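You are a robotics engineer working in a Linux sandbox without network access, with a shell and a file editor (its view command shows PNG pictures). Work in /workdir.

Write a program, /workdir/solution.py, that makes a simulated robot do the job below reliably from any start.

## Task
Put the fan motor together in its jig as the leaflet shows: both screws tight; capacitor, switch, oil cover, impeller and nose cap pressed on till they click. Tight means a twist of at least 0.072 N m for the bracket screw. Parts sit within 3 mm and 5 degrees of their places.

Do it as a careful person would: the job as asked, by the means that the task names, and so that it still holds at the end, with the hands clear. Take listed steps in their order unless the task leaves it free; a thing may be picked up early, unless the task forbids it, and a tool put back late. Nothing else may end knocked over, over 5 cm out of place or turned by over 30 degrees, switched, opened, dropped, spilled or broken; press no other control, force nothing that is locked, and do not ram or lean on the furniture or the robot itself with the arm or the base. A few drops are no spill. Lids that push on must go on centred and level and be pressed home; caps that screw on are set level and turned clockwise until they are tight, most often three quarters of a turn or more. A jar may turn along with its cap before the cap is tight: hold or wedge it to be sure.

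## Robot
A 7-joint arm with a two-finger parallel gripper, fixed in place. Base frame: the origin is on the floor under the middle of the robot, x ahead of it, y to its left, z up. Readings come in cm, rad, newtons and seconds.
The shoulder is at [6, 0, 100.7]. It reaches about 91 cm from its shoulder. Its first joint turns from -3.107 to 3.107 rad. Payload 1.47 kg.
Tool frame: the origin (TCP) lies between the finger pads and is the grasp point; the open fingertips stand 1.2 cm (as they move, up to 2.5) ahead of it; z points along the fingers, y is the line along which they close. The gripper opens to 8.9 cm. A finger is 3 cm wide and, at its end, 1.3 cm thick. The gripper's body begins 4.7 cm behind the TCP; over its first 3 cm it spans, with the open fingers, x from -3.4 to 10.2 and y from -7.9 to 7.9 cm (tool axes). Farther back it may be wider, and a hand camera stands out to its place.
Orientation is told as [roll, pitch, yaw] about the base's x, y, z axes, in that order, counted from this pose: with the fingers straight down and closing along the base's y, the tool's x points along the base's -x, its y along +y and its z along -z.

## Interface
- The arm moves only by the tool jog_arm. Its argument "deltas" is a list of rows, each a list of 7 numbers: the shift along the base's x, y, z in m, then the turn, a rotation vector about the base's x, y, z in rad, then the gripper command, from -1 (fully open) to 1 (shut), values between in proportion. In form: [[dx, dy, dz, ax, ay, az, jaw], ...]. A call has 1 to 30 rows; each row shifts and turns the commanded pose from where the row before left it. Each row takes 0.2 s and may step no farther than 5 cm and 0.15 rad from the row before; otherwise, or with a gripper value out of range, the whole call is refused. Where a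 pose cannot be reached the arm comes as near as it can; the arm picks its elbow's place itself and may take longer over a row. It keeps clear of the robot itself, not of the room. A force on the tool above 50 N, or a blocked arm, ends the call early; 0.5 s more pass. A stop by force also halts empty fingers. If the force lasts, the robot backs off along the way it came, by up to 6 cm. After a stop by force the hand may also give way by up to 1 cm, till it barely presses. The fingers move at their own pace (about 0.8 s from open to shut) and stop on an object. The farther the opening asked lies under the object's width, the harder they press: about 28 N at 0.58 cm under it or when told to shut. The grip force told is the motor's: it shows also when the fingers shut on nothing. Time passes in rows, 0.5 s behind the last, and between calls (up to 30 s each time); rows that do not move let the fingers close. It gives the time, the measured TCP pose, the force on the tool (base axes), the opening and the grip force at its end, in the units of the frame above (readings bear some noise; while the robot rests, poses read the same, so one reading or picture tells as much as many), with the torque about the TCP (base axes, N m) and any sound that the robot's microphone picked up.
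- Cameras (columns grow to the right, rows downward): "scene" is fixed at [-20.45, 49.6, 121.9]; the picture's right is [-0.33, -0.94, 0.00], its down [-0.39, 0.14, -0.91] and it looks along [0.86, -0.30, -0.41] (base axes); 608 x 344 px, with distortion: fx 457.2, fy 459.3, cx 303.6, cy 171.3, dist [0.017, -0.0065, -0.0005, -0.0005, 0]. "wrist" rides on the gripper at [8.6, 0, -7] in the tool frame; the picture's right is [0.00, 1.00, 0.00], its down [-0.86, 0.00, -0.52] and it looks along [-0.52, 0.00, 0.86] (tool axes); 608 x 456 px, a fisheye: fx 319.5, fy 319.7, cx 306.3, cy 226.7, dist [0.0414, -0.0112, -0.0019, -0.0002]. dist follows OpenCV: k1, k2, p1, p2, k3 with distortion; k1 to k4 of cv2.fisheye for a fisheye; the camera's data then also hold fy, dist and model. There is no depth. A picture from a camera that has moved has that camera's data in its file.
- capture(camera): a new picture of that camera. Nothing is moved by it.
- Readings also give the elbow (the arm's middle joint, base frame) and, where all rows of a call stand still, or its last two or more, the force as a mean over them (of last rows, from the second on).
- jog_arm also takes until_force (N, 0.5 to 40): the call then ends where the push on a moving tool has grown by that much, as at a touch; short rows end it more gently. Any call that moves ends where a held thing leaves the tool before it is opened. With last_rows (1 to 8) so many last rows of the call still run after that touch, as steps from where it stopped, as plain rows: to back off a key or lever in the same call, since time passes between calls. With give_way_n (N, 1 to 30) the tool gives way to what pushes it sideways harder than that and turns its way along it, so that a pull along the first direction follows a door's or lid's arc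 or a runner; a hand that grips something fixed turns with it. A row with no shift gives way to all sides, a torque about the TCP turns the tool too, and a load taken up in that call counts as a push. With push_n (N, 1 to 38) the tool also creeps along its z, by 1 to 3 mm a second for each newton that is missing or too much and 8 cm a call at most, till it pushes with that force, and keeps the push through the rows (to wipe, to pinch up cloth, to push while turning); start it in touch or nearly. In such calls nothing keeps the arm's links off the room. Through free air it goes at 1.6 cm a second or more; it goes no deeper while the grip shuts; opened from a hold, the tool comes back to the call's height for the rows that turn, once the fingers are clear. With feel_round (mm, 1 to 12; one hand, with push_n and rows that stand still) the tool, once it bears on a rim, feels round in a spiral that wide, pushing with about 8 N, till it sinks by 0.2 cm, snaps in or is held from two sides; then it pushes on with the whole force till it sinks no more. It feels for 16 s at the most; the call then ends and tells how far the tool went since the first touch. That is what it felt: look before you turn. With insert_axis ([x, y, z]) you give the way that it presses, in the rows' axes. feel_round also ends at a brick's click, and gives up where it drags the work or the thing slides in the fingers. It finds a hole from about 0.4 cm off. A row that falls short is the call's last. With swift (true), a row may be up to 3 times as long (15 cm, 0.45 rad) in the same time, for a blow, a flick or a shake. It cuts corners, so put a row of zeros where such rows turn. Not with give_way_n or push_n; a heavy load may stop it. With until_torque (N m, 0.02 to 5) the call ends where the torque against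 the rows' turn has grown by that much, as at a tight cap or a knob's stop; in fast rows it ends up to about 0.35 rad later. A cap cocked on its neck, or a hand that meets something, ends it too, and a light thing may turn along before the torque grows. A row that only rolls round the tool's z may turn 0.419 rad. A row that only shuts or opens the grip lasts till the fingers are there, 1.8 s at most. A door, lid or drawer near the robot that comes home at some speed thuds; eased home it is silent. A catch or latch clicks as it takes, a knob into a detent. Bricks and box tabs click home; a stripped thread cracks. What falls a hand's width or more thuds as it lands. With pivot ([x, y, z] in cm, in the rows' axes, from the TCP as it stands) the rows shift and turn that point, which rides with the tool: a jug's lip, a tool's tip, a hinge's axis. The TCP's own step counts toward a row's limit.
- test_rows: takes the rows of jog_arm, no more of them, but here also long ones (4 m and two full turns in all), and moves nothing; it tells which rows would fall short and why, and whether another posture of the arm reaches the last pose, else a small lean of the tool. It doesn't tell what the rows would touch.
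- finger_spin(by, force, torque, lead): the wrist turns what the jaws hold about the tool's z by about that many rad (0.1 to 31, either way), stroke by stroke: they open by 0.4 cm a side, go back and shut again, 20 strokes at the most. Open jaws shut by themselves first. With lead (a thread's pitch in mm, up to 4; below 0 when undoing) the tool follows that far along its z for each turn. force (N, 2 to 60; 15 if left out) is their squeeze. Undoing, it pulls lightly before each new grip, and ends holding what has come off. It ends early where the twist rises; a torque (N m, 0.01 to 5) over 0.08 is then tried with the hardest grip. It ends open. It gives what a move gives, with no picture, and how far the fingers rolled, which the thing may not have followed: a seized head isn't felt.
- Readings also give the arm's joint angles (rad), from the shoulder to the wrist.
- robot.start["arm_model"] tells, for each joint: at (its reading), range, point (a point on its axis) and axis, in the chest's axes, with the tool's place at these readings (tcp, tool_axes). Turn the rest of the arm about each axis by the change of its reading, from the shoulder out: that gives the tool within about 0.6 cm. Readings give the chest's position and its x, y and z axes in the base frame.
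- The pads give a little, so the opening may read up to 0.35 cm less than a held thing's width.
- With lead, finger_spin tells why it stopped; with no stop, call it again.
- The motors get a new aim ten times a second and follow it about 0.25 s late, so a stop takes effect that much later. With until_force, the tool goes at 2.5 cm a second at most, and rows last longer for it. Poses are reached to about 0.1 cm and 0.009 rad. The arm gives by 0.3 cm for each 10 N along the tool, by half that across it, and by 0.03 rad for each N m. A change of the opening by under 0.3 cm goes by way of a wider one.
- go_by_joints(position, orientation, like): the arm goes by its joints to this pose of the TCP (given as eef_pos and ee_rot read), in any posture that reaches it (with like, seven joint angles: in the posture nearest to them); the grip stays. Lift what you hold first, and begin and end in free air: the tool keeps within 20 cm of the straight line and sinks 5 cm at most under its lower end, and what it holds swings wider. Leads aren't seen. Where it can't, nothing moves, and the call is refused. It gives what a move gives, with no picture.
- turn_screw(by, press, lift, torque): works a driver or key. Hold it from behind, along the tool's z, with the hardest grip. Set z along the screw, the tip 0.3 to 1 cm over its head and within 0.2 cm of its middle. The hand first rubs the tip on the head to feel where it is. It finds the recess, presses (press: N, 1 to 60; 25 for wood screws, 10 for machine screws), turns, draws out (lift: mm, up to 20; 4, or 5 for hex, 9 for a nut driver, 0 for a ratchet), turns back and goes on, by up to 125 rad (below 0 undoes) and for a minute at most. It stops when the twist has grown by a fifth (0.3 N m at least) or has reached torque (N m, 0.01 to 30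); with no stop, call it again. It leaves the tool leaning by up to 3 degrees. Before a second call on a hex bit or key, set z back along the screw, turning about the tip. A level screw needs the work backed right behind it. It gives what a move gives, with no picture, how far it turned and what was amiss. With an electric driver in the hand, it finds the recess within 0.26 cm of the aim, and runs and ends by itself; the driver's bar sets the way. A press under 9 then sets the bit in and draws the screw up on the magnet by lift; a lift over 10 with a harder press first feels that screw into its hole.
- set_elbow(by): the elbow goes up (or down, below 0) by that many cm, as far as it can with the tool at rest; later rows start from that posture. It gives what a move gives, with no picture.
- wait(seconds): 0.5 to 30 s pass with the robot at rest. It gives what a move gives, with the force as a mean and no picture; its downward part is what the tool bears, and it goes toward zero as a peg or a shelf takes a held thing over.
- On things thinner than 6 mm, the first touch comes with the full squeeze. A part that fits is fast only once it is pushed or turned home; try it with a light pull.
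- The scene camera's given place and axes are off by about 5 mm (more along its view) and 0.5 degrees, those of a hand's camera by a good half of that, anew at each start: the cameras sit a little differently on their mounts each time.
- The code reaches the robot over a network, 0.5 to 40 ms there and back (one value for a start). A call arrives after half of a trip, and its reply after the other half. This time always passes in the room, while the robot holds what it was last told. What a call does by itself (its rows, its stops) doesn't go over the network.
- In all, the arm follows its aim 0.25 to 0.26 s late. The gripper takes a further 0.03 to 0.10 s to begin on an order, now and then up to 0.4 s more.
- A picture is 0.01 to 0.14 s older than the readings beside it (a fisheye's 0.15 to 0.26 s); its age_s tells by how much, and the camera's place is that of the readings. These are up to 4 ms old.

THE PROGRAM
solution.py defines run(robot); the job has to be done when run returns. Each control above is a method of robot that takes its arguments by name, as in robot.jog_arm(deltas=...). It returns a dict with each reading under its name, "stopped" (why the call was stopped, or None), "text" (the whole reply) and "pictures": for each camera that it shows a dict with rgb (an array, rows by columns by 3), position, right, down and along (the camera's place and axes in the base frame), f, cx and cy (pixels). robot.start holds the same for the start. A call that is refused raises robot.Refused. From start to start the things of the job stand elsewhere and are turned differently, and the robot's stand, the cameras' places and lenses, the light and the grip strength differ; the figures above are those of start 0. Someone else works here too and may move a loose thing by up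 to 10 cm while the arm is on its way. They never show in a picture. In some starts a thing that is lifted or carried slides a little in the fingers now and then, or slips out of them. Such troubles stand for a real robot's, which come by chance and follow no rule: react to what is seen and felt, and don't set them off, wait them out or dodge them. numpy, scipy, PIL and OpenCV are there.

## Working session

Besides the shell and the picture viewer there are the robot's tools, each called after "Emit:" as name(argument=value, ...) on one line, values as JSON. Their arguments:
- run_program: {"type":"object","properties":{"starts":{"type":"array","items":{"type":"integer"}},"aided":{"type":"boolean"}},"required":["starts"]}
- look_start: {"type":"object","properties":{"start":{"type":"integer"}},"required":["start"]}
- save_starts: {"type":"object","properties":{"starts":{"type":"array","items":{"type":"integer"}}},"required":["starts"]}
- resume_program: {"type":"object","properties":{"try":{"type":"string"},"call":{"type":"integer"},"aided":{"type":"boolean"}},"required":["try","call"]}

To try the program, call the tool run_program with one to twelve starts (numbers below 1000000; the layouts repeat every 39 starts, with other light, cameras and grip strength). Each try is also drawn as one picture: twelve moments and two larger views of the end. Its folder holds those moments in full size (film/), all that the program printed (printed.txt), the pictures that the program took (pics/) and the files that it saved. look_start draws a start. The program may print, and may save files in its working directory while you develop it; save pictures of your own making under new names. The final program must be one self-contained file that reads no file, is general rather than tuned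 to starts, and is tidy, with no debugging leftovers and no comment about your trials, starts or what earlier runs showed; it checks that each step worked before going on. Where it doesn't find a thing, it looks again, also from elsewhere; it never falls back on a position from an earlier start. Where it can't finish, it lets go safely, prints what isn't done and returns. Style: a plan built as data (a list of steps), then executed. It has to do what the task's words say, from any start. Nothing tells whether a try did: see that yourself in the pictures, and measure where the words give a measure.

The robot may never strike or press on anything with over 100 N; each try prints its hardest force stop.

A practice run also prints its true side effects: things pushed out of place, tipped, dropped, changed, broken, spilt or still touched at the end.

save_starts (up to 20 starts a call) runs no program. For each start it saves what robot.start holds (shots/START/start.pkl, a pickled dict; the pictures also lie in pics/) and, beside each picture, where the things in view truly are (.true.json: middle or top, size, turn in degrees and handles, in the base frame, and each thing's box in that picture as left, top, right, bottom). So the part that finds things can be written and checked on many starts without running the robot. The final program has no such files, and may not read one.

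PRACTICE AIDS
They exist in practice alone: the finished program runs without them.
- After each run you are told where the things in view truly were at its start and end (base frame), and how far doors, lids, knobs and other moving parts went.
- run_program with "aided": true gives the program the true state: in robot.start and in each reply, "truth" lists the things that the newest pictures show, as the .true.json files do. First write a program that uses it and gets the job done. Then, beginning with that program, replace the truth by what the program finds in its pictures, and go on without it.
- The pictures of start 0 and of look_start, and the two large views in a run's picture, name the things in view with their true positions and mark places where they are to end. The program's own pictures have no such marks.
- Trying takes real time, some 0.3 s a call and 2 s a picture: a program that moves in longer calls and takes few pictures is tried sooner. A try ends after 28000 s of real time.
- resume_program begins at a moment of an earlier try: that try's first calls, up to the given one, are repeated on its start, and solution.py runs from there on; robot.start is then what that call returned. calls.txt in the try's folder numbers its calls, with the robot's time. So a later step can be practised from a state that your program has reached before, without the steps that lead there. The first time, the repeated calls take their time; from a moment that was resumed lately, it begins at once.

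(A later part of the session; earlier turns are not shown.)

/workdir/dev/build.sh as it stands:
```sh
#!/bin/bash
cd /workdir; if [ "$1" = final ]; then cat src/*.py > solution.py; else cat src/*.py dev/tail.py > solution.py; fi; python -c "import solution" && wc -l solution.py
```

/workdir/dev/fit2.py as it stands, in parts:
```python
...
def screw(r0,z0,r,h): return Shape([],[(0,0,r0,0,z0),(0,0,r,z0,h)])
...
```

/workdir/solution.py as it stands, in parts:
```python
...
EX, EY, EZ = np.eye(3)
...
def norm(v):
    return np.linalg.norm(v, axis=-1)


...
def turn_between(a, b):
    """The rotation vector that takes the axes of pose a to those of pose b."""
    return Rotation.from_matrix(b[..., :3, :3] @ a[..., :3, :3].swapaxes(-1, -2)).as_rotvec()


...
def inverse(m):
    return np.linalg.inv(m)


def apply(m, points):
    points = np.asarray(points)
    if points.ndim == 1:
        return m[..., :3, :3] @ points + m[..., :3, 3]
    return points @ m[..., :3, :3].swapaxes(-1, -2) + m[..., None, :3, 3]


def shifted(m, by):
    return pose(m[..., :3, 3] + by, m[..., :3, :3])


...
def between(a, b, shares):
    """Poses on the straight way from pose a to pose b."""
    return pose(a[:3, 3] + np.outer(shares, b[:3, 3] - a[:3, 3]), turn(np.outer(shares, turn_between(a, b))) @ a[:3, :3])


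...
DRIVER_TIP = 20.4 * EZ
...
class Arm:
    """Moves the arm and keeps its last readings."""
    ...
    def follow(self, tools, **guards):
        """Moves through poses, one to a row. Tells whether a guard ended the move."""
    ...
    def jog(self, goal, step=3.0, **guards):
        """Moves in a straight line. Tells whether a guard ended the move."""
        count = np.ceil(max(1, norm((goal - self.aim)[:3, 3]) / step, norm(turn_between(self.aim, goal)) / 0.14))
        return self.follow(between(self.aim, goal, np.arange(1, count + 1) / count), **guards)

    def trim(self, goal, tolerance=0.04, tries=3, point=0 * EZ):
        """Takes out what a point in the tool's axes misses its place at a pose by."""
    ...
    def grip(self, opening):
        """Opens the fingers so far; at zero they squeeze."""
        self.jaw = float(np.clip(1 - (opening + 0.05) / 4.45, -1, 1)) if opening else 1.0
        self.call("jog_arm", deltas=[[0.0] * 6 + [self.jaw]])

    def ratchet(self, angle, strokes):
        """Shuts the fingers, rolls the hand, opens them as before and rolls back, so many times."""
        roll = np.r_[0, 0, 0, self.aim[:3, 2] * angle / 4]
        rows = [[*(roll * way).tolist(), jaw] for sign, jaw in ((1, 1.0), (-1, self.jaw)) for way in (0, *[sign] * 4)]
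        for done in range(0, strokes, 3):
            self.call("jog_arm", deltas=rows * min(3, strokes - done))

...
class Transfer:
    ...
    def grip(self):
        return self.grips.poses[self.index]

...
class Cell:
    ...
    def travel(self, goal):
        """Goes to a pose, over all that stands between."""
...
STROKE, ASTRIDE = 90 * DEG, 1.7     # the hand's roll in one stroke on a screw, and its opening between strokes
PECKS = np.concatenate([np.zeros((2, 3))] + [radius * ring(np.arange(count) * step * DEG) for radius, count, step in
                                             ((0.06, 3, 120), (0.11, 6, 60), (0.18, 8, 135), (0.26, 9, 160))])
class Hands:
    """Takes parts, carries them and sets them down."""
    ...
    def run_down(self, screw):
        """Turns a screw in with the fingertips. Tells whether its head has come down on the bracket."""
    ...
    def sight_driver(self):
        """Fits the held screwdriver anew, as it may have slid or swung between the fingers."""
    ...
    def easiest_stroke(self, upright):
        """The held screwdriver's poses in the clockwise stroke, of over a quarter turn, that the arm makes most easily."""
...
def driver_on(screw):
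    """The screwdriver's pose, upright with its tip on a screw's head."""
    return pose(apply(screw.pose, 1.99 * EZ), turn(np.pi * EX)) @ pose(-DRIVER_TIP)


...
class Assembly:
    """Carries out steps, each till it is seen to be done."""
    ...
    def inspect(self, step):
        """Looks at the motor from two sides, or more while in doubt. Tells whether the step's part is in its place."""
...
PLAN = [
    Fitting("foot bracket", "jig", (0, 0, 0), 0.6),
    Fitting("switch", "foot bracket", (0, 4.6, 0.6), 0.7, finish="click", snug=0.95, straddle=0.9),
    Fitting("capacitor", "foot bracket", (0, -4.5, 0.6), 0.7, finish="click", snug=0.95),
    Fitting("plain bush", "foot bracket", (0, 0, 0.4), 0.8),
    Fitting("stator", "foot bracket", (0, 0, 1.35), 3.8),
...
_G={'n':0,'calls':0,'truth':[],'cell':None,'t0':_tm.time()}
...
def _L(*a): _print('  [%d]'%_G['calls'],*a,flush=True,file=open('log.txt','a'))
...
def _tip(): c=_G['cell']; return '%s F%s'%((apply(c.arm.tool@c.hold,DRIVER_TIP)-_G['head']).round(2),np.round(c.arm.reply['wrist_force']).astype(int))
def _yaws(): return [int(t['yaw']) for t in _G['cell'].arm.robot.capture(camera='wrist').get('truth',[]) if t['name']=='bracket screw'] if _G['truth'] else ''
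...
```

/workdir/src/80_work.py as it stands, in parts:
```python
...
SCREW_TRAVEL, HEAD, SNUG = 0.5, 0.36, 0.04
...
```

```bash
cd /workdir; cat runs/044_start42/log.txt | cut -c1-220 | head -120
```

```text
  [986] examine screwdriver v4 True 0.26 [13.09 18.96  1.57] tilt 93.9 truth-est [ 0.16 -0.04  0.27] tilt 0
  [986] pick screwdriver cost 1.7 w 3.25 tilts [56, -30] gaps 0.6 0.0 0.6 to [-3.84 -0.07 28.39] q7 [ 2.2 -0.7]
  [996] gripped v6 look 0.58 fit 0.59 n 140 tilt 93.9 truth-est [ 0.19 -0.08  0.27] tilt 0
  [999] hold v7 w 3.35 True steady 0.73 slid 0.73 swung 0.60 moved [0. 0. 0.] [-0. -0. -0.] tilt 94.0 truth-est [ 0.19 -0.16  0.3 ] tilt 0
  [1003] sight v8 w 3.35 shares 0.40 max 0.40 tip moved [ 0.06  0.03 -0.1 ] butt [-0.03 -0.01 -0.05] tilt 179.8 truth-est [-0.1   0.24 -0.23] tilt 86
  [1008]   drv {'until_force': 3} True 0 deg [-0.04 -0.    0.26] F[0 0 0] 
  [1009]   drv {'until_force': 9} True 0 deg [-0.04  0.    0.26] F[1 0 1] 
  [1009] push 9 0.40 -> sank 0.00
  [1010] yaws [27, -42]
  [1012]   drv {'until_torque': 0.04} False 37 deg [ 0.14 -0.05  0.27] F[0 0 0] [27, -42]
  [1014]   drv {'until_torque': 0.04} False 38 deg [0.13 0.05 0.31] F[0 0 0] [27, -42]
  [1016]   drv {'until_torque': 0.04} False 30 deg [0.17 0.   0.24] F[ 1 -1  0] [27, -42]
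  [1020] sight v9 w 3.35 shares 0.39 max 0.39 tip moved [ 0.1   0.01 -0.06] butt [-0.   -0.01  0.  ] tilt 179.4 truth-est [-0.07  0.24 -0.26] tilt 86
  [1025]   drv {'until_force': 3} True 0 deg [-0.03  0.03  0.27] F[ 0 -1  1] 
  [1026]   drv {'until_force': 9} True 0 deg [-0.05  0.06  0.28] F[0 0 1] 
  [1026] push 9 0.40 -> sank -0.01
  [1027] yaws [27, -42]
  [1029]   drv {'until_torque': 0.04} False 37 deg [ 0.14 -0.03  0.26] F[0 0 0] [27, -42]
  [1031]   drv {'until_torque': 0.04} False 37 deg [ 0.17 -0.09  0.27] F[0 0 0] [27, -42]
  [1033]   drv {'until_torque': 0.04} False 30 deg [ 0.09 -0.19  0.27] F[ 0 -1  0] [27, -42]
  [1037] sight v10 w 3.35 shares 0.40 max 0.40 tip moved [-0.01 -0.02  0.01] butt [ 0.03  0.   -0.02] tilt 179.7 truth-est [-0.13  0.24 -0.26] tilt 86
  [1042]   drv {'until_force': 3} True 0 deg [ 0.01 -0.01  0.27] F[1 0 1] 
  [1043]   drv {'until_force': 9} True 0 deg [-0.01  0.04  0.28] F[0 0 1] 
  [1043] push 9 0.40 -> sank -0.01
  [1044] yaws [27, -42]
  [1046]   drv {'until_torque': 0.04} False 38 deg [ 0.22 -0.06  0.26] F[0 0 0] [27, -42]
  [1048]   drv {'until_torque': 0.04} False 38 deg [ 0.23 -0.11  0.28] F[-1  0  0] [27, -42]
  [1050]   drv {'until_torque': 0.04} False 30 deg [ 0.21 -0.24  0.28] F[-1  0  0] [27, -42]
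  [1054] sight v11 w 3.35 shares 0.40 max 0.40 tip moved [-0.01 -0.    0.01] butt [ 0.02  0.01 -0.01] tilt 179.7 truth-est [-0.07  0.26 -0.31] tilt 87
  [1059]   drv {'until_force': 3} True 0 deg [ 0.09  0.15 -0.02] F[1 1 0] 
  [1060]   drv {'until_force': 9} True 0 deg [ 0.1   0.15 -0.03] F[0 0 1] 
  [1060] push 9 0.40 -> sank 0.01
  [1061] yaws [27, -42]
  [1063]   drv {'until_torque': 0.04} True 0 deg [ 0.1   0.16 -0.03] F[-1  0  1] [27, -42]
  [1066]   drv {'until_torque': 0.06} True 3 deg [ 0.09  0.08 -0.01] F[0 0 0] [26, -42]
  [1069]   drv {'until_torque': 0.07} True 3 deg [ 0.07  0.11 -0.01] F[0 0 0] [25, -43]
  [1072]   drv {'until_torque': 0.08} True 5 deg [ 0.07  0.08 -0.03] F[0 0 0] [24, -43]
  [1075]   drv {'until_torque': 0.09} True 4 deg [-0.    0.08 -0.03] F[ 0  0 -1] [23, -43]
  [1078]   drv {'until_torque': 0.11} True 6 deg [-0.01  0.07 -0.03] F[ 0  0 -1] [22, -43]
  [1081]   drv {'until_torque': 0.13} True 5 deg [-0.01  0.05 -0.01] F[ 1 -1  0] [21, -43]
  [1083] tighten first screw True
  [1088] sight v12 w 3.35 shares 0.46 max 0.46 tip moved [ 0.16  0.04 -0.09] butt [-0.01 -0.01  0.01] tilt 179.5 truth-est [-0.07  0.17 -0.23] tilt 86
  [1092]   drv {'until_force': 3} True 0 deg [-0.06  0.07  0.12] F[-1  1  1] 
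  [1093]   drv {'until_force': 9} True 0 deg [-0.09  0.1   0.07] F[-1  0  0] 
  [1093] push 9 0.40 -> sank 0.05
  [1094] yaws [21, -43]
  [1096]   drv {'until_torque': 0.04} False 38 deg [ 0.02 -0.01  0.13] F[-1  0  0] [21, -43]
  [1098]   drv {'until_torque': 0.04} False 37 deg [-0.   -0.06  0.1 ] F[-1  1  1] [21, -43]
  [1100]   drv {'until_torque': 0.04} False 30 deg [ 0.02 -0.16  0.11] F[0 1 1] [21, -43]
  [1104] sight v13 w 3.35 shares 0.44 max 0.44 tip moved [-0.04 -0.11  0.02] butt [ 0.04  0.03 -0.02] tilt 179.4 truth-est [-0.    0.18 -0.21] tilt 87
  [1108]   drv {'until_force': 3} True 0 deg [-0.1   0.04  0.13] F[-1  2 -1] 
  [1109]   drv {'until_force': 9} True 0 deg [-0.1   0.02  0.07] F[-1  1  1] 
  [1109] push 9 0.40 -> sank 0.06
  [1110] yaws [21, -43]
  [1112]   drv {'until_torque': 0.04} False 38 deg [-0.09 -0.01  0.1 ] F[-1  0  1] [21, -43]
  [1114]   drv {'until_torque': 0.04} False 38 deg [-0.11 -0.    0.09] F[0 2 1] [21, -43]
  [1116]   drv {'until_torque': 0.04} False 30 deg [-0.11  0.    0.07] F[0 0 0] [21, -43]
  [1120] sight v14 w 3.32 shares 0.44 max 0.45 tip moved [ 0.09 -0.   -0.05] butt [-0.    0.01  0.  ] tilt 179.8 truth-est [-0.07  0.15 -0.3 ] tilt 86
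  [1123]   drv {'until_force': 3} True 0 deg [-0.01  0.07  0.12] F[ 0  0 -1] 
  [1124]   drv {'until_force': 9} True 0 deg [-0.08  0.13  0.08] F[-1  1  2] 
  [1124] push 9 0.40 -> sank 0.04
  [1125] yaws [21, -43]
  [1127]   drv {'until_torque': 0.04} False 37 deg [-0.08  0.01  0.08] F[-1  2  1] [21, -43]
  [1129]   drv {'until_torque': 0.04} True 21 deg [-0.06 -0.04  0.05] F[0 0 0] [21, -44]
  [1132]   drv {'until_torque': 0.06} False 38 deg [0.02 0.04 0.1 ] F[-1  0  0] [21, -44]
  [1134]   drv {'until_torque': 0.06} False 12 deg [0.05 0.05 0.13] F[ 0 -2  0] [21, -44]
  [1138] sight v15 w 3.32 shares 0.46 max 0.46 tip moved [ 0.03 -0.01 -0.01] butt [ 0.03  0.01 -0.01] tilt 179.8 truth-est [ 0.01  0.2  -0.3 ] tilt 86
  [1143]   drv {'until_force': 3} True 0 deg [-0.06  0.11  0.08] F[0 0 0] 
  [1144]   drv {'until_force': 9} True 0 deg [-0.05  0.12  0.08] F[0 0 0] 
  [1144] push 9 0.40 -> sank 0.00
  [1145] yaws [21, -44]
  [1147]   drv {'until_torque': 0.06} False 38 deg [-0.11  0.03  0.08] F[-1  0 -1] [21, -44]
  [1149]   drv {'until_torque': 0.06} True 21 deg [-0.09  0.03  0.  ] F[ 0  1 -1] [21, -45]
  [1152]   drv {'until_torque': 0.07} True 5 deg [-0.09  0.04  0.07] F[ 0  0 -1] [21, -46]
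  [1155]   drv {'until_torque': 0.08} True 5 deg [-0.06  0.04  0.  ] F[ 0  0 -1] [21, -47]
  [1158]   drv {'until_torque': 0.09} True 5 deg [-0.07  0.03 -0.  ] F[ 0  0 -1] [21, -48]
  [1161]   drv {'until_torque': 0.11} False 38 deg [-0.03  0.07  0.1 ] F[-1 -1  0] [21, -48]
  [1163]   drv {'until_torque': 0.11} False 9 deg [-0.01  0.09  0.12] F[-1 -1  1] [21, -48]
  [1167] sight v16 w 3.32 shares 0.43 max 0.43 tip moved [ 0.06  0.01 -0.04] butt [ 0.   -0.01 -0.  ] tilt 179.7 truth-est [-0.03  0.19 -0.23] tilt 85
  [1172]   drv {'until_force': 3} True 0 deg [-0.09  0.02  0.08] F[0 1 0] 
  [1173]   drv {'until_force': 9} True 0 deg [-0.09  0.03  0.07] F[0 0 0] 
  [1173] push 9 0.40 -> sank 0.01
  [1174] yaws [21, -48]
  [1176]   drv {'until_torque': 0.11} False 38 deg [-0.09 -0.02  0.14] F[ 1  1 -2] [21, -48]
  [1178]   drv {'until_torque': 0.11} False 37 deg [-0.04 -0.03  0.16] F[0 1 4] [21, -48]
  [1180]   drv {'until_torque': 0.11} False 30 deg [ 0.02 -0.06  0.13] F[ 0  1 -1] [21, -48]
  [1184] POSTURE v17 [ 0.6  0.3  0.3  1.6 -0.4  1.7 -0.6] [ 0.9  0.3 -0.   1.6 -0.3  1.7 -0.7]
  [1184] sight v17 w 3.32 shares 0.42 max 0.43 tip moved [-0.04 -0.05  0.03] butt [ 0.04  0.02 -0.02] tilt 179.7 truth-est [-0.04  0.16 -0.27] tilt 86
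  [1189]   drv {'until_force': 3} True 0 deg [0.14 0.   0.28] F[0 0 1] 
  [1190]   drv {'until_force': 9} True 0 deg [0.06 0.07 0.22] F[ 0  0 -1] 
  [1190] push 9 0.40 -> sank 0.06
  [1191] yaws [21, -48]
  [1193]   drv {'until_torque': 0.11} False 38 deg [ 0.08 -0.15  0.26] F[ 1 -1 -1] [21, -48]
  [1195]   drv {'until_torque': 0.11} False 38 deg [ 0.09 -0.13  0.25] F[-1  1  0] [21, -48]
  [1197]   drv {'until_torque': 0.11} False 30 deg [ 0.08 -0.07  0.22] F[ 0  1 -1] [21, -48]
  [1201] POSTURE v18 [ 0.6  0.3  0.3  1.6 -0.4  1.7 -0.6] [ 0.9  0.3 -0.   1.6 -0.3  1.7 -0.7]
  [1201] sight v18 w 3.32 shares 0.45 max 0.45 tip moved [ 0.08  0.03 -0.04] butt [ 0.01 -0.   -0.  ] tilt 179.7 truth-est [-0.08  0.2  -0.29] tilt 86
  [1206]   drv {'until_force': 3} True 0 deg [-0.05  0.09  0.09] F[ 0 -1  0] 
  [1207]   drv {'until_force': 9} True 0 deg [-0.07  0.09  0.08] F[-1  0  1] 
  [1207] push 9 0.40 -> sank 0.01
  [1208] yaws [21, -48]
  [1210]   drv {'until_torque': 0.11} False 37 deg [0.02 0.06 0.12] F[-3  0  2] [21, -48]
  [1212]   drv {'until_torque': 0.11} False 38 deg [0.04 0.03 0.1 ] F[-1  0  0] [21, -48]
  [1214]   drv {'until_torque': 0.11} False 30 deg [0.02 0.   0.07] F[-1  0  0] [21, -48]
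  [1218] POSTURE v19 [ 0.6  0.3  0.4  1.6 -0.4  1.7 -0.6] [ 0.9  0.3 -0.   1.6 -0.3  1.7 -0.7]
  [1218] sight v19 w 3.32 shares 0.46 max 0.46 tip moved [-0.01 -0.02  0.01] butt [ 0.03  0.01 -0.01] tilt 179.8 truth-est [ 0.03  0.17 -0.3 ] tilt 86
  [1221]   drv {'until_force': 3} True 0 deg [-0.03  0.11  0.1 ] F[1 0 0] 
  [1222]   drv {'until_force': 9} True 0 deg [-0.04  0.12  0.1 ] F[0 1 1] 
  [1222] push 9 0.40 -> sank 0.00
  [1223] yaws [21, -48]
  [1225]   drv {'until_torque': 0.11} False 38 deg [-0.01  0.09  0.08] F[-1  0  0] [21, -48]
  [1227]   drv {'until_torque': 0.11} True 26 deg [-0.02  0.08  0.04] F[0 1 0] [21, -50]
  [1230]   drv {'until_torque': 0.13} False 37 deg [-0.07  0.06  0.09] F[0 0 0] [21, -50]
  [1232]   drv {'until_torque': 0.13} False 7 deg [-0.04  0.06  0.07] F[ 1 -1  0] [21, -50]
  [1234] tighten second screw False
  [1238] hold v20 w 3.32 True steady 0.53 slid 0.63 swung 0.56 moved [0. 0. 0.] [ 0. -0. -0.] tilt 93.9 truth-est [ 0.21 -0.21  0.17] tilt 2
  [1255] examine screwdriver v24 True 0.28 [13.25 18.99  1.57] tilt 93.9 truth-est [ 0.12 -0.05  0.27] tilt 0
  [1255] pick screwdriver cost 1.7 w 3.25 tilts [56, -30] gaps 0.6 0.0 0.6 to [ 4.18 -0.06 28.39] q7 [ 2.2 -0.7]
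  [1266] gripped v26 look 0.58 fit 0.60 n 138 tilt 93.9 truth-est [ 0.13 -0.1   0.27] tilt 1
  [1269] hold v27 w 3.38 True steady 0.68 slid 0.68 swung 0.53 moved [0. 0. 0.] [-0.  0.  0.] tilt 93.9 truth-est [ 0.18 -0.16  0.29] tilt 1
```

```bash
cd /workdir; tail -n +121 runs/044_start42/log.txt | cut -c1-200 | grep -v 'until_torque\|yaws' | head -30; cat > tmp/x1.py <<'E'
PLAN[:]=[s for s in PLAN[:11]]
Arm.follow=_follow
def _exp(self,screw,twist):
    cell, arm = self.cell, self.arm; _G['head']=apply(screw.pose,1.99*EZ); k=int('second' in screw.name)
    stroke = self.easiest_stroke(driver_on(screw)); say=lambda *a:_L('X',*a)
    fine=np.concatenate([between(a,b,[1/3,2/3,1]) for a,b in zip(stroke[:-1],stroke[1:])])
    cell.travel(shifted(stroke[-1], 1.5 * EZ) @ inverse(cell.hold)); self.sight_driver(); tip=apply(cell.hold, DRIVER_TIP); H=inverse(cell.hold)
    last=[0*EZ]
    def enter(P):
        log=[]; arm.jog(shifted(arm.aim,1.2*EZ)); now=arm.aim@cell.hold; i,j=[norm(turn_between(p,stroke)).argmin() for p in (now,P)]
        if i!=j: arm.follow(shifted(stroke[i:j+1:2] if j>i else stroke[j:i+1][::-2],1.2*EZ)@H)
        for off in PECKS[1:]*1.3:
            off=off+last[0]; s=shifted(P,off+.55*EZ)@H; arm.jog(s); arm.trim(s,point=tip,tries=2); arm.jog(shifted(s,-1.2*EZ),.06,until_force=3)
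            d=apply(arm.tool,tip)-_G['head']; log.append(str(d.round(2)))
            if d[2]<.17: break
            arm.jog(shifted(arm.aim,.3*EZ))
        last[0]=d*(1,1,0); arm.jog(shifted(arm.aim,-.22*EZ)); say('enter',' '.join(log),_tip()); return d-.22*EZ
    def undo(n):
        for _ in range(n):
            d=enter(stroke[-1]); arm.follow(shifted(stroke[::-1],d)@H); say('undo',_tip(),_yaws())
    undo(2 if k else 2)
    thr=[.02,.03,.04,.05,.06,.07,.08,.1,.12]+[.15,.18,.22,.27,.33]*(1-k)
    for _ in range(5):
        if not thr: break
        d=enter(stroke[0]); F=shifted(fine,d)@H; i=0
        while thr and i<len(F):
            if not arm.follow(F[i:i+30],until_torque=thr[0]): i+=30; say('  -',thr[0],_tip(),_yaws()[k]); continue
            j=norm(turn_between(arm.tool,F)).argmin(); say('  *',thr.pop(0),j,_tip(),_yaws()[k]); i=max(0,j-3); arm.follow(F[i:i+1]); i+=1
    if k: undo(2)
    arm.jog(shifted(arm.aim,1.5*EZ)); _G.pop('head'); return True
Hands.tighten=_exp
_sc=Assembly.stand_clear
def _sc2(A):
    h=A.hands; screw=A.cell.things['second screw']; A.inspect(PLAN0); screw.pose=shifted(screw.pose,-.5*EZ); _L('X before',_yaws())
    w=h.wind
    def wind(start,n):
        r=w(start,0); _L('X wind',r,_yaws())
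        if r:
            for i in range(14):
                A.arm.grip(ASTRIDE); A.arm.jog(start); A.arm.trim(start); A.arm.ratchet(STROKE,1 if i<8 else 3); _L('X slip',i,_yaws())
        return r
    h.wind=wind; h.run_down(screw); _sc(A)
Assembly.stand_clear=_sc2; PLAN0=PLAN[9]
E
dev/build.sh; cat tmp/x1.py >> solution.py
```

```text
  [1273] sight v28 w 3.38 shares 0.41 max 0.41 tip moved [ 0.03  0.05 -0.09] butt [-0.01 -0.02 -0.07] tilt 179.6 truth-est [-0.07  0.29 -0.2 ] tilt 86
  [1278]   drv {'until_force': 3} True 0 deg [-0.06  0.05  0.08] F[-1  0  0] 
  [1279]   drv {'until_force': 9} True 0 deg [-0.06  0.06  0.07] F[0 0 1] 
  [1279] push 9 0.40 -> sank 0.01
  [1290] sight v29 w 3.32 shares 0.42 max 0.42 tip moved [-0.03 -0.06  0.02] butt [ 0.04  0.01 -0.03] tilt 179.4 truth-est [-0.02  0.3  -0.22] tilt 87
  [1295]   drv {'until_force': 3} True 0 deg [0.04 0.01 0.14] F[0 0 0] 
  [1296]   drv {'until_force': 9} True 0 deg [-0.06  0.1   0.08] F[-1  1  0] 
  [1296] push 9 0.40 -> sank 0.07
  [1303] tighten second screw True
  [1307] hold v30 w 3.32 True steady 0.60 slid 0.66 swung 0.54 moved [0. 0. 0.] [-0.  0. -0.] tilt 93.9 truth-est [ 0.22 -0.19  0.3 ] tilt 1
  [1324] examine screwdriver v34 True 0.27 [13.36 18.97  1.57] tilt 93.9 truth-est [ 0.14 -0.07  0.27] tilt 0
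  [1324] 1632s
  [1324] ## screwdriver: done
2306 solution.py
```

Emit:
resume_program(try="043_start42", call=973, aided=true)

```text
start 42: the program ran to its end; ended at 2321 s after 619 calls; force stops 0; side effects: none; picture: runs/045_start42/film.png
truly, at the start (base frame, cm): motor foot bracket middle [17.2, 47.7, 76.8], turned 44.0 degrees; plain bush middle [29.6, 41.0, 74.8], turned -93.0 degrees; wound stator middle [32.5, 52.1, 75.8], turned -18.0 degrees; rotor middle [47.1, 28.0, 79.3], turned 176.0 degrees; shaft spacer middle [46.1, 13.2, 74.5], turned 61.0 degrees; motor top bracket middle [38.8, 58.9, 74.6], turned 122.0 degrees; flanged bush middle [55.9, 13.9, 74.8], turned 103.0 degrees; run capacitor middle [51.7, 33.0, 74.7], turned 50.0 degrees; bracket screw middle [45.0, 51.7, 75.0], turned 1.0 degrees; speed switch middle [48.4, 18.5, 74.7], turned 45.0 degrees; oil cover middle [66.8, 21.6, 74.6], turned -50.0 degrees; fan impeller middle [48.6, 44.0, 75.1], turned -45.0 degrees; nose cap middle [41.8, 15.9, 75.0], turned 18.0 degrees; green cross screwdriver middle [64.5, 31.7, 75.5], turned -45.0 degrees
truly, at the end (base frame, cm): motor foot bracket middle [38.3, 31.1, 78.0], turned -45.0 degrees; wound stator middle [38.2, 31.0, 78.3], turned -45.0 degrees; rotor middle [38.1, 31.1, 81.0], turned -161.0 degrees; shaft spacer middle [38.1, 31.1, 80.1], turned 98.0 degrees; motor top bracket middle [38.3, 31.0, 80.9], turned -46.0 degrees; flanged bush middle [55.9, 13.9, 74.8], turned 103.0 degrees; run capacitor middle [35.0, 27.8, 77.4], turned -45.0 degrees; bracket screw middle [35.4, 33.8, 81.0], turned 17.0 degrees; bracket screw middle [41.0, 28.2, 81.0], turned -44.0 degrees; speed switch middle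 [41.5, 34.2, 77.3], turned 135.0 degrees; oil cover middle [66.8, 21.6, 74.6], turned -50.0 degrees; fan impeller middle [48.6, 44.0, 75.1], turned -45.0 degrees; nose cap middle [41.8, 15.9, 75.0], turned 18.0 degrees; green cross screwdriver middle [64.6, 31.7, 75.5], turned -46.0 degrees; protection card middle [22.1, 62.7, 76.3], turned -45.0 degrees; leaflet middle [63.8, 53.8, 87.3], turned -46.0 degrees
```

```bash
cd /workdir; cat runs/045_start42/log.txt | cut -c1-190 | sed 's/  */ /g' | head -120
```

```text
 [986] examine screwdriver v4 True 0.26 [13.11 18.95 1.57] tilt 93.9 truth-est [ 0.15 -0.02 0.27] tilt 0
 [986] pick screwdriver cost 1.7 w 3.25 tilts [56, -30] gaps 0.6 0.0 0.6 to [-3.84 -0.07 28.39] q7 [ 2.2 -0.7]
 [996] gripped v6 look 0.57 fit 0.57 n 139 tilt 93.9 truth-est [ 0.15 -0.06 0.28] tilt 1
 [999] hold v7 w 3.36 True steady 0.70 slid 0.70 swung 0.57 moved [0. 0. 0.] [ 0. 0. -0.] tilt 93.7 truth-est [ 0.16 -0.1 0.31] tilt 1
 [1003] sight v8 w 3.36 shares 0.51 max 0.51 tip moved [ 0.04 0.03 -0.13] butt [-0.05 0.01 -0.08] tilt 179.6 truth-est [ 0.23 0.02 -0.22] tilt 86
 [1013] X enter [0.01 0.05 0.22] [0.16 0.11 0.08] [0.16 0.11 0.08] F[2 0 3]
 [1015] X undo [0.13 0.15 0. ] F[1 0 4] [110, -42]
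 [1022] X enter [0.03 0.07 0.09] [0.03 0.1 0.09] F[-1 0 3]
 [1024] X undo [ 0.1 0.24 -0.01] F[-1 0 4] [-160, -42]
 [1030] X enter [0.11 0.16 0.01] [0.09 0.17 0.01] F[0 0 3]
 [1032] X * 0.02 0 [0.1 0.16 0. ] F[ 1 1 -1] -160
 [1035] X - 0.03 [0.17 0.19 0.01] F[0 0 4] 163
 [1037] X - 0.03 [ 0.23 0.15 -0.01] F[0 1 4] 126
 [1039] X - 0.03 [ 0.23 0.03 -0.02] F[ 0 -2 4] 97
 [1046] X enter [0.13 0.24 0.1 ] [0.13 0.23 0.09] F[0 1 3]
 [1048] X - 0.03 [ 0.2 0.15 -0.01] F[-1 0 1] 81
 [1050] X * 0.03 40 [ 0.15 0.16 -0.02] F[0 0 0] 67
 [1053] X * 0.04 50 [ 0.19 0.12 -0.01] F[0 1 1] 55
 [1056] X * 0.05 51 [ 0.2 0.11 -0.01] F[1 0 1] 54
 [1059] X * 0.06 57 [ 0.19 0.1 -0.02] F[0 0 0] 47
 [1062] X * 0.07 60 [ 0.19 0.12 -0.02] F[ 1 -1 0] 43
 [1065] X * 0.08 62 [ 0.16 0.12 -0.03] F[-1 -1 0] 41
 [1068] X * 0.1 67 [ 0.14 0.11 -0.02] F[0 0 1] 34
 [1071] X * 0.12 69 [ 0.16 0.1 -0.02] F[0 0 2] 32
 [1074] X * 0.15 74 [ 0.17 0.12 -0.04] F[1 0 0] 26
 [1077] X * 0.18 80 [ 0.13 0.13 -0.03] F[1 0 0] 18
 [1080] X - 0.22 [ 0.12 0.14 -0.02] F[0 0 1] 16
 [1209] X enter [0.2 0.4 0.6] [0.18 0.24 0.59] [0.04 0.48 0.8 ] [0.04 0.27 0.35] [0.24 0.16 0.35] [0.24 0.32 0.46] [0.3 0.37 0.33] [0.01 0.24 0.37] [-0. 0.16 0.37] [0.19 0.16 0.33] [0.
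 [1211] X - 0.22 [-0.02 0.1 0.35] F[0 0 5] 16
 [1213] X - 0.22 [-0.17 0.17 0.08] F[-1 -1 1] 16
 [1215] X - 0.22 [-0.03 0.04 0.08] F[0 0 0] 16
 [1330] X enter [-0.19 0.09 0.28] [-0.17 0.1 0.28] [-0.31 0.23 0.29] [-0.19 0.1 0.27] [-0.12 0.14 0.27] [-0.14 0.36 0.29] [-0.22 0.3 0.28] [-0.27 0.14 0.28] [-0.33 -0.02 
 [1332] X - 0.22 [-0.39 -0.25 -1.06] F[0 1 0] 16
 [1334] X - 0.22 [-0.42 -0.29 -1.05] F[ 0 -1 -1] 16
 [1336] X - 0.22 [-0.42 -0.35 -0.99] F[ 0 0 -2] 16
 [1343] X enter [-0.44 -0.33 -0.77] [-0.41 -0.32 -1. ] F[ 0 -1 0]
 [1345] X - 0.22 [-0.22 -0.31 -1.06] F[ 0 0 -1] 16
 [1347] X - 0.22 [-0.32 -0.3 -1.13] F[-1 0 -2] 16
 [1349] X - 0.22 [-0.32 -0.36 -1.13] F[-1 0 -1] 16
 [1355] sight v9 w 3.32 shares 0.32 max 0.53 tip moved [-1.51 -0.23 0.8 ] butt [ 0.55 0.09 -0.26] tilt 173.3 truth-est [ 0.25 -0.05 -0.34] tilt 93
 [1361] X enter [ 0.12 -0.12 0.1 ] [ 0.08 -0.09 0.11] F[-1 -1 4]
 [1363] X undo [ 0.08 -0.1 0.03] F[1 0 4] [16, 2]
 [1370] X enter [ 0.11 -0.07 0.14] [ 0.11 -0.07 0.12] F[-1 -1 3]
 [1372] X undo [0.1 0.02 0.05] F[ 0 -1 4] [16, 94]
 [1378] X enter [ 0.1 -0.02 0.03] [ 0.11 -0.03 0.04] F[-1 0 4]
 [1380] X * 0.02 23 [ 0.15 -0.04 0.06] F[0 0 0] 64
 [1383] X - 0.03 [ 0.09 0.11 -0. ] F[-2 0 4] 35
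 [1385] X - 0.03 [ 0.1 0.03 -0. ] F[0 0 4] -3
 [1387] X - 0.03 [ 0.1 0. -0. ] F[-1 0 5] -7
 [1422] X enter [ 0.1 -0.07 0.27] [0.11 0.01 0.28] [ 0.13 -0.02 0.26] [ 0.12 -0.05 0.27] [0.23 0.02 0.28] [0.17 0.15 0.24] [0. 0.18 0.14] [-0.07 0.18 0.08] F[-1 1 4]
 [1424] X * 0.03 26 [-0.01 0.12 -0.03] F[0 0 0] -23
 [1427] X * 0.04 28 [ 0.03 0.15 -0.02] F[0 0 0] -25
 [1430] X * 0.05 30 [ 0. 0.15 -0.02] F[0 0 0] -27
 [1433] X * 0.06 31 [-0.01 0.16 -0.02] F[1 0 0] -28
 [1436] X * 0.07 33 [ 0.02 0.13 -0.03] F[0 0 0] -31
 [1439] X * 0.08 34 [ 0.04 0.16 -0.02] F[ 0 -1 0] -33
 [1442] X * 0.1 36 [ 0.02 0.17 -0. ] F[ 0 -1 0] -36
 [1445] X * 0.12 39 [ 0.02 0.13 -0.03] F[-1 0 2] -39
 [1453] X enter [0.04 0.11 0.08] [0.02 0.1 0.07] F[ 0 -1 5]
 [1455] X undo [-0.05 0.17 -0.03] F[0 1 3] [17, 1]
 [1461] X enter [0.08 0.06 0.1 ] [0.07 0.05 0.1 ] F[-1 -1 4]
 [1463] X undo [-0.07 0.17 0.01] F[-2 0 4] [17, 95]
 [1469] hold v10 w 3.27 True steady 0.52 slid 0.53 swung 0.51 moved [0. 0. 0.] [ 0. 0. -0.] tilt 93.9 truth-est [ 0.17 -0.23 0.24] tilt 5
 [1486] examine screwdriver v14 True 0.27 [13.19 19.07 1.57] tilt 93.9 truth-est [ 0.13 -0.03 0.27] tilt 0
 [1486] 740s
 [1486] ## screwdriver: done
 [1492] inspect v16 second screw True score 0.13 [-0. -0. 0.] tilt 0.0 truth-est [-0.14 -0.02 -0.5 ] tilt 0 foot [0.1 0. ]
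 [1493] X before [17, 95]
 [1512] X wind False [17, 5]
 [1535] X wind True [-27]
 [1541] X slip 0 [17, -38]
 [1545] X slip 1 [17, -38]
 [1549] X slip 2 [17, -38]
 [1553] X slip 3 [17, -39]
 [1557] X slip 4 [17, -39]
 [1561] X slip 5 [17, -40]
 [1565] X slip 6 [17, -40]
 [1569] X slip 7 [17, -41]
 [1573] X slip 8 [17, -42]
 [1580] X slip 9 [17, -42]
 [1583] STOP jog_arm stopped in row 15: the held thing left the tool; the commanded pose is now the measured one
 [1590] run_down True L0.01 -(z-0.08 w0.87) L-0.00 *30(z0.04 w0.85) H0.36
```

```bash
cd /workdir
grep -A14 'oil cover: done' runs/043_start55/log.txt | cut -c1-230; cat dev/odd.py; W=200 python dev/odd.py 043 | grep -v ' X ' | head -70
```

```text
  [1380] ## oil cover: done
  [1386] examine impeller v147 True 0.56 [-4.17 14.62  0.75] tilt 0.0 truth-est [ 1.29 -0.37  0.01] tilt 0
  [1386] pick impeller cost 0.8 w 3.20 tilts [7, 8] gaps 0.6 0.0 0.6 to [0.13 0.17 9.  ] q7 [0.2 0.1]
  [1396] gripped v149 look 0.77 fit 0.74 n 133 tilt 0.0 truth-est [ 0.03  0.02 -0.01] tilt 0
  [1399] hold v150 w 3.06 True steady 0.83 slid 0.84 swung 0.70 moved [0. 0. 0.] [ 0.  0. -0.] tilt 0.0 truth-est [ 0.05 -0.01 -0.02] tilt 0
  [1403] hold v151 w 3.06 True steady 0.76 slid 0.76 swung 0.65 moved [0. 0. 0.] [ 0.  0. -0.] tilt 0.1 truth-est [ 0.06 -0.01 -0.07] tilt 0
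  [1410] ['heard: snap']
  [1410] push 9 0.33 -> sank 0.11
  [1410] lower 1 touches [-0.02  0.04  0.13] F[ 0 -1  1] -> 0.02
  [1418] inspect v153 impeller True score 0.45 [-0.05 -0.02  0.  ] tilt 0.0 truth-est [ 0.02 -0.03  0.01] tilt 0 foot [0.07 0.16]
  [1418] 2108s
  [1418] ## impeller: done
  [1426] examine nose cap v155 True 0.35 [19.82 -7.15  0.83] tilt 0.0 truth-est [ 0.05 -0.01 -0.07] tilt 0
  [1426] pick nose cap cost 0.6 w 2.22 tilts [0, 0] gaps 0.6 0.0 0.6 to [ 0.15  0.19 11.2 ] q7 [-0.1  0. ]
  [1438] gripped v157 look 0.64 fit 0.49 n 68 tilt 0.0 truth-est [0.08 0.07 0.03] tilt 0
# odd.py run... : only the unusual lines of the logs
import re,sys,glob,os,numpy as np
for a in sys.argv[1:]:
  for d in sorted(glob.glob(f'/workdir/runs/{a}*')):
    print('==',d.split('/')[-1]); last=None; n=0
    for l in open(d+'/log.txt'):
        l=re.sub(' +',' ',l.strip()).replace('truth-est','te'); w=l.split(); k=w[1] if len(w)>1 else ''
        m=re.search(r'tilt ([\d.]+) te \[(.*?)\] tilt (\d+)',l); e=0
        if m and 'impeller' not in l and not (k=='hold' and cur=='impeller'):
            dt=abs(float(m[1])-int(m[3])); e=np.linalg.norm(np.array(m[2].split(),float))>.25 or 4<dt<176
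        if k=='pick': cur=w[2]
        odd={'examine':lambda:e or 'False' in l or float(re.search(r'True ([\d.]+)',l)[1])<.26,'hold':lambda:e or 'False' in l,'inspect':lambda:(e and 'screw' not in l) or 'False' in l or float(re.search(r'score ([\d.]+)',l)[1])<.16,
         'lower':lambda:int(w[2])>7,'##':lambda:not l.endswith('done'),'pick':lambda:float(re.search(r'cost ([\d.]+)',l)[1])>4,'stock':lambda:'[]' not in l,'run_down':lambda:'False' in l or len(w)>18,
         'last':lambda:float(w[-1])<.3,'push':lambda:False,'REFUSED':lambda:'found no way' not in l,'gripped':lambda:(e and cur!='impeller') or float(w[4])<.3,'X':lambda:False,'POSTURE':lambda:False,'STOP':lambda:False,'tighten':lambda:True}.get(k,lambda:not re.match(r'\[\d+\] (\d+s|.*snap.*)$',l))()
        if odd:
            key=k+(w[2] if len(w)>2 and k!='hold' else '')
            n=n+1 if key==last else 0; last=key
            if n<int(os.environ.get('N',3)): print(re.sub(r'(?<![\d])0\.(?=\d)','.',l).replace('-0. ','0 ').replace('0. ','0 ')[:int(os.environ.get('W',170))])
== 043_start41
[140] pick switch cost 7.4 w 3.17 tilts [68, -23] gaps .2 .0 .6 to [-13. 1.31 1. ] q7 [ 2.5 -.9]
[151] gripped v38 look .65 fit .33 n 113 tilt 89.5 te [.34 .12 .12] tilt 90
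[154] hold v39 w 2.68 True steady .81 slid .81 swung .81 moved [0 0 0.] [ 0 0 -0.] tilt 89.5 te [.34 .14 .07] tilt 90
[160] hold v40 w 2.68 True steady .70 slid .71 swung .67 moved [0 0 0.] [ 0 0 -0.] tilt 90.0 te [-.08 -.03 -.35] tilt 98
[207] inspect v48 switch True score .33 [ .05 -.03 0 ] tilt .0 te [-.08 .1 .02] tilt 5 foot [.04 .06]
[787] examine second screw v118 True .23 [22.51 -.81 .38] tilt 83.0 te [-.06 -.01 -.05] tilt 81
[928] run_down True L-.01 *8(z.01 w.88) *6(z-.02 w.91) -(z.00 w.00) -(z-.01 w.00) *30(z.04 w.00) *30(z.06 w.00) *66(z.04 w.00) *76(z.05 w.00) *23(z.00 w.88) L-.00 -(z-.03 w.90) L-.01 -(z-.03 w.88) L-.
[1107] inspect v133 second screw True score .13 [0 0 0.] tilt .0 te [-.04 -.03 -.5 ] tilt 0 foot [.05 .01]
== 043_start42
[52] examine second screw v17 True .18 [29.03 4.77 1.21] tilt .0 te [.02 .01 .01] tilt 0
[692] inspect v106 first screw True score .13 [0 0 0.] tilt .0 te [-.01 .12 -.5 ] tilt 0 foot [-.01 -.02]
[810] run_down True L-.01 *24(z.02 w.88) *2(z.02 w.87) -(z-.01 w.01) -(z.01 w.01) -(z-.02 w.04) *85(z.05 w.00) -(z-.04 w.00) -(z-.01 w.00) *53(z-.01 w.87) L-.01 -(z-.03 w.88) L-.00 -(z.01 w.88) L-.01 
[973] inspect v117 second screw True score .12 [ 0 0 0.] tilt .0 te [-.08 .06 -.5 ] tilt 0 foot [ .07 -.07]
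== 043_start55
[56] examine rotor v17 True .21 [19.17 18.65 1.35] tilt 90.0 te [-.03 -.05 .25] tilt 86
[207] hold v48 w 3.37 True steady .51 slid .51 swung .63 moved [0 0 0.] [0 0 0.] tilt .2 te [ .13 .13 -.1 ] tilt 5
[229] lower 9 touches [-.14 -.01 .73] F[1 0 1] | [-.09 -.06 .69] F[ 0 -2 1] | [-.13 -.02 .73] F[1 0 1] | [-.01 -.06 .87] F[ 1 -1 -1] | [-.07 -.11 .36] F[0 1 0] | [.03 .01 .07] F[0 0 0] -> .07
[342] examine rotor v70 True .25 [19.21 18.63 1.35] tilt 90.0 te [-.05 0 .25] tilt 86
[352] gripped v72 look .60 fit .55 n 91 tilt 89.9 te [0 .12 .22] tilt 86
[355] hold v73 w 2.66 True steady .74 slid .74 swung .54 moved [0 0 0.] [ 0 0 -0.] tilt 90.0 te [-.07 .04 .26] tilt 86
[359] hold v74 w 2.66 True steady .67 slid .67 swung .48 moved [0 0 0.] [ 0 0 -0.] tilt 90.1 te [.04 .04 .23] tilt 86
[506] lower 28 touches [.02 .08 .42] F[ 0 -1 0] | [ .04 -.13 .42] F[-1 1 0] | [-.04 .07 .43] F[ 0 0 -1] | [.04 .26 .55] F[ 0 -1 0] | [-.12 -.31 .53] F[0 0 1] | [.15 .22 .57] F[0 0 0] -> .74
[506] ## rotor: the rotor does not go in
[514] hold v81 w .99 True steady .54 slid .51 swung .51 moved [0 0 0.] [0 0 -0.] tilt 90.0 te [-.38 -.08 -.75] tilt 67
[561] inspect v89 rotor True score .34 [ .04 -.02 .33] tilt .5 te [ 0 .06 -.28] tilt 0 foot [.01 .07]
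[962] inspect v118 first screw True score .15 [0 0 0.] tilt .0 te [ .04 -.05 -.5 ] tilt 0 foot [-.08 .08]
[1110] run_down True L.01 *84(z-.01 w.89) *9(z-.01 w.87) -(z-.01 w.01) -(z.00 w.03) *37(z.04 w.00) *31(z.06 w.03) *87(z.00 w.01) *66(z.07 w.00) *85(z-.02 w.87) L-.02 *3(z-.04 w.87) H.68 L-.01 -(z.00 w
[1282] inspect v129 second screw True score .15 [0 0 0.] tilt .0 te [-.15 -.12 -.5 ] tilt 0 foot [.06 .13]
[1486] lower 11 touches [-.03 .02 .85] F[0 0 1] | [.07 .03 .94] F[0 1 0] | [.07 .11 .99] F[-1 0 0] | [-.11 .1 .84] F[1 0 0] | [-.04 -.02 .11] F[0 0 0] | [-.1 -.05 0 ] F[ 0 0 -1] -> -.00
== 043_start7
[250] lower 10 touches [-.02 -.02 .59] F[0 0 0] | [0 0 .63] F[ 0 1 -1] | [-.01 0 .61] F[0 0 1] | [0 .02 .62] F[ 0 0 -1] | [.01 .01 .62] F[ 0 -1 0] | [-.06 .05 -.01] F[0 0 0] -> -.01
[280] ## stator: the held thing left the tool; the commanded pose is now the measured one
[295] examine stator v63 False .21 [-1.8 2.35 8.11] tilt .4 te [ 1.57 7.47 -5.71] tilt 16
[316] examine stator v70 False .17 [-1.8 2.35 8.11] tilt .4 te [ 1.57 7.47 -5.71] tilt 16
[328] examine stator v74 False .16 [-1.8 2.35 8.11] tilt .4 te [ 1.57 7.47 -5.71] tilt 16
[509] ## stator: the stator is not to be found
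[524] examine stator v136 False .20 [-1.8 2.35 8.11] tilt .4 te [ 1.57 7.47 -5.71] tilt 16
[545] examine stator v143 False .13 [-1.8 2.35 8.11] tilt .4 te [ 1.57 7.47 -5.71] tilt 16
[557] examine stator v147 False .19 [-1.8 2.35 8.11] tilt .4 te [ 1.57 7.47 -5.71] tilt 16
[731] ## stator: the stator is not to be found
[746] examine stator v205 False .18 [-1.8 2.35 8.11] tilt .4 te [ 1.57 7.47 -5.71] tilt 16
[767] examine stator v212 False .15 [-1.8 2.35 8.11] tilt .4 te [ 1.57 7.47 -5.71] tilt 16
[779] examine stator v216 False .18 [-1.8 2.35 8.11] tilt .4 te [ 1.57 7.47 -5.71] tilt 16
[957] ## stator: the stator is not to be found
[972] examine stator v276 False .15 [-1.8 2.35 8.11] tilt .4 te [ 1.57 7.47 -5.71] tilt 16
[994] examine stator v283 False .16 [-1.8 2.35 8.11] tilt .4 te [ 1.57 7.47 -5.71] tilt 16
[1006] examine stator v287 True .20 [-6.05 8.68 2.23] tilt 14.3 te [ .09 0 .17] tilt 16
[1129] ## top bracket: the top bracket has moved
[1447] inspect v336 first screw True score .12 [0 0 0.] tilt .0 te [-.04 .02 -.5 ] tilt 0 foot [ .09 -.1 ]
[1541] run_down True L-.00 *4(z.04 w.88) *7(z-.02 w.89) -(z-.01 w.01) -(z-.03 w.01) *51(z.04 w.01) *78(z.06 w.02) -(z-.02 w.01) -(z.02 w.03) -(z.00 w.88) L-.02 *73(z-.04 w.89) H.62 L-.01 *47(z-.04 w.8
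[1804] ## impeller: the held thing left the tool; the commanded pose is now the measured one
```

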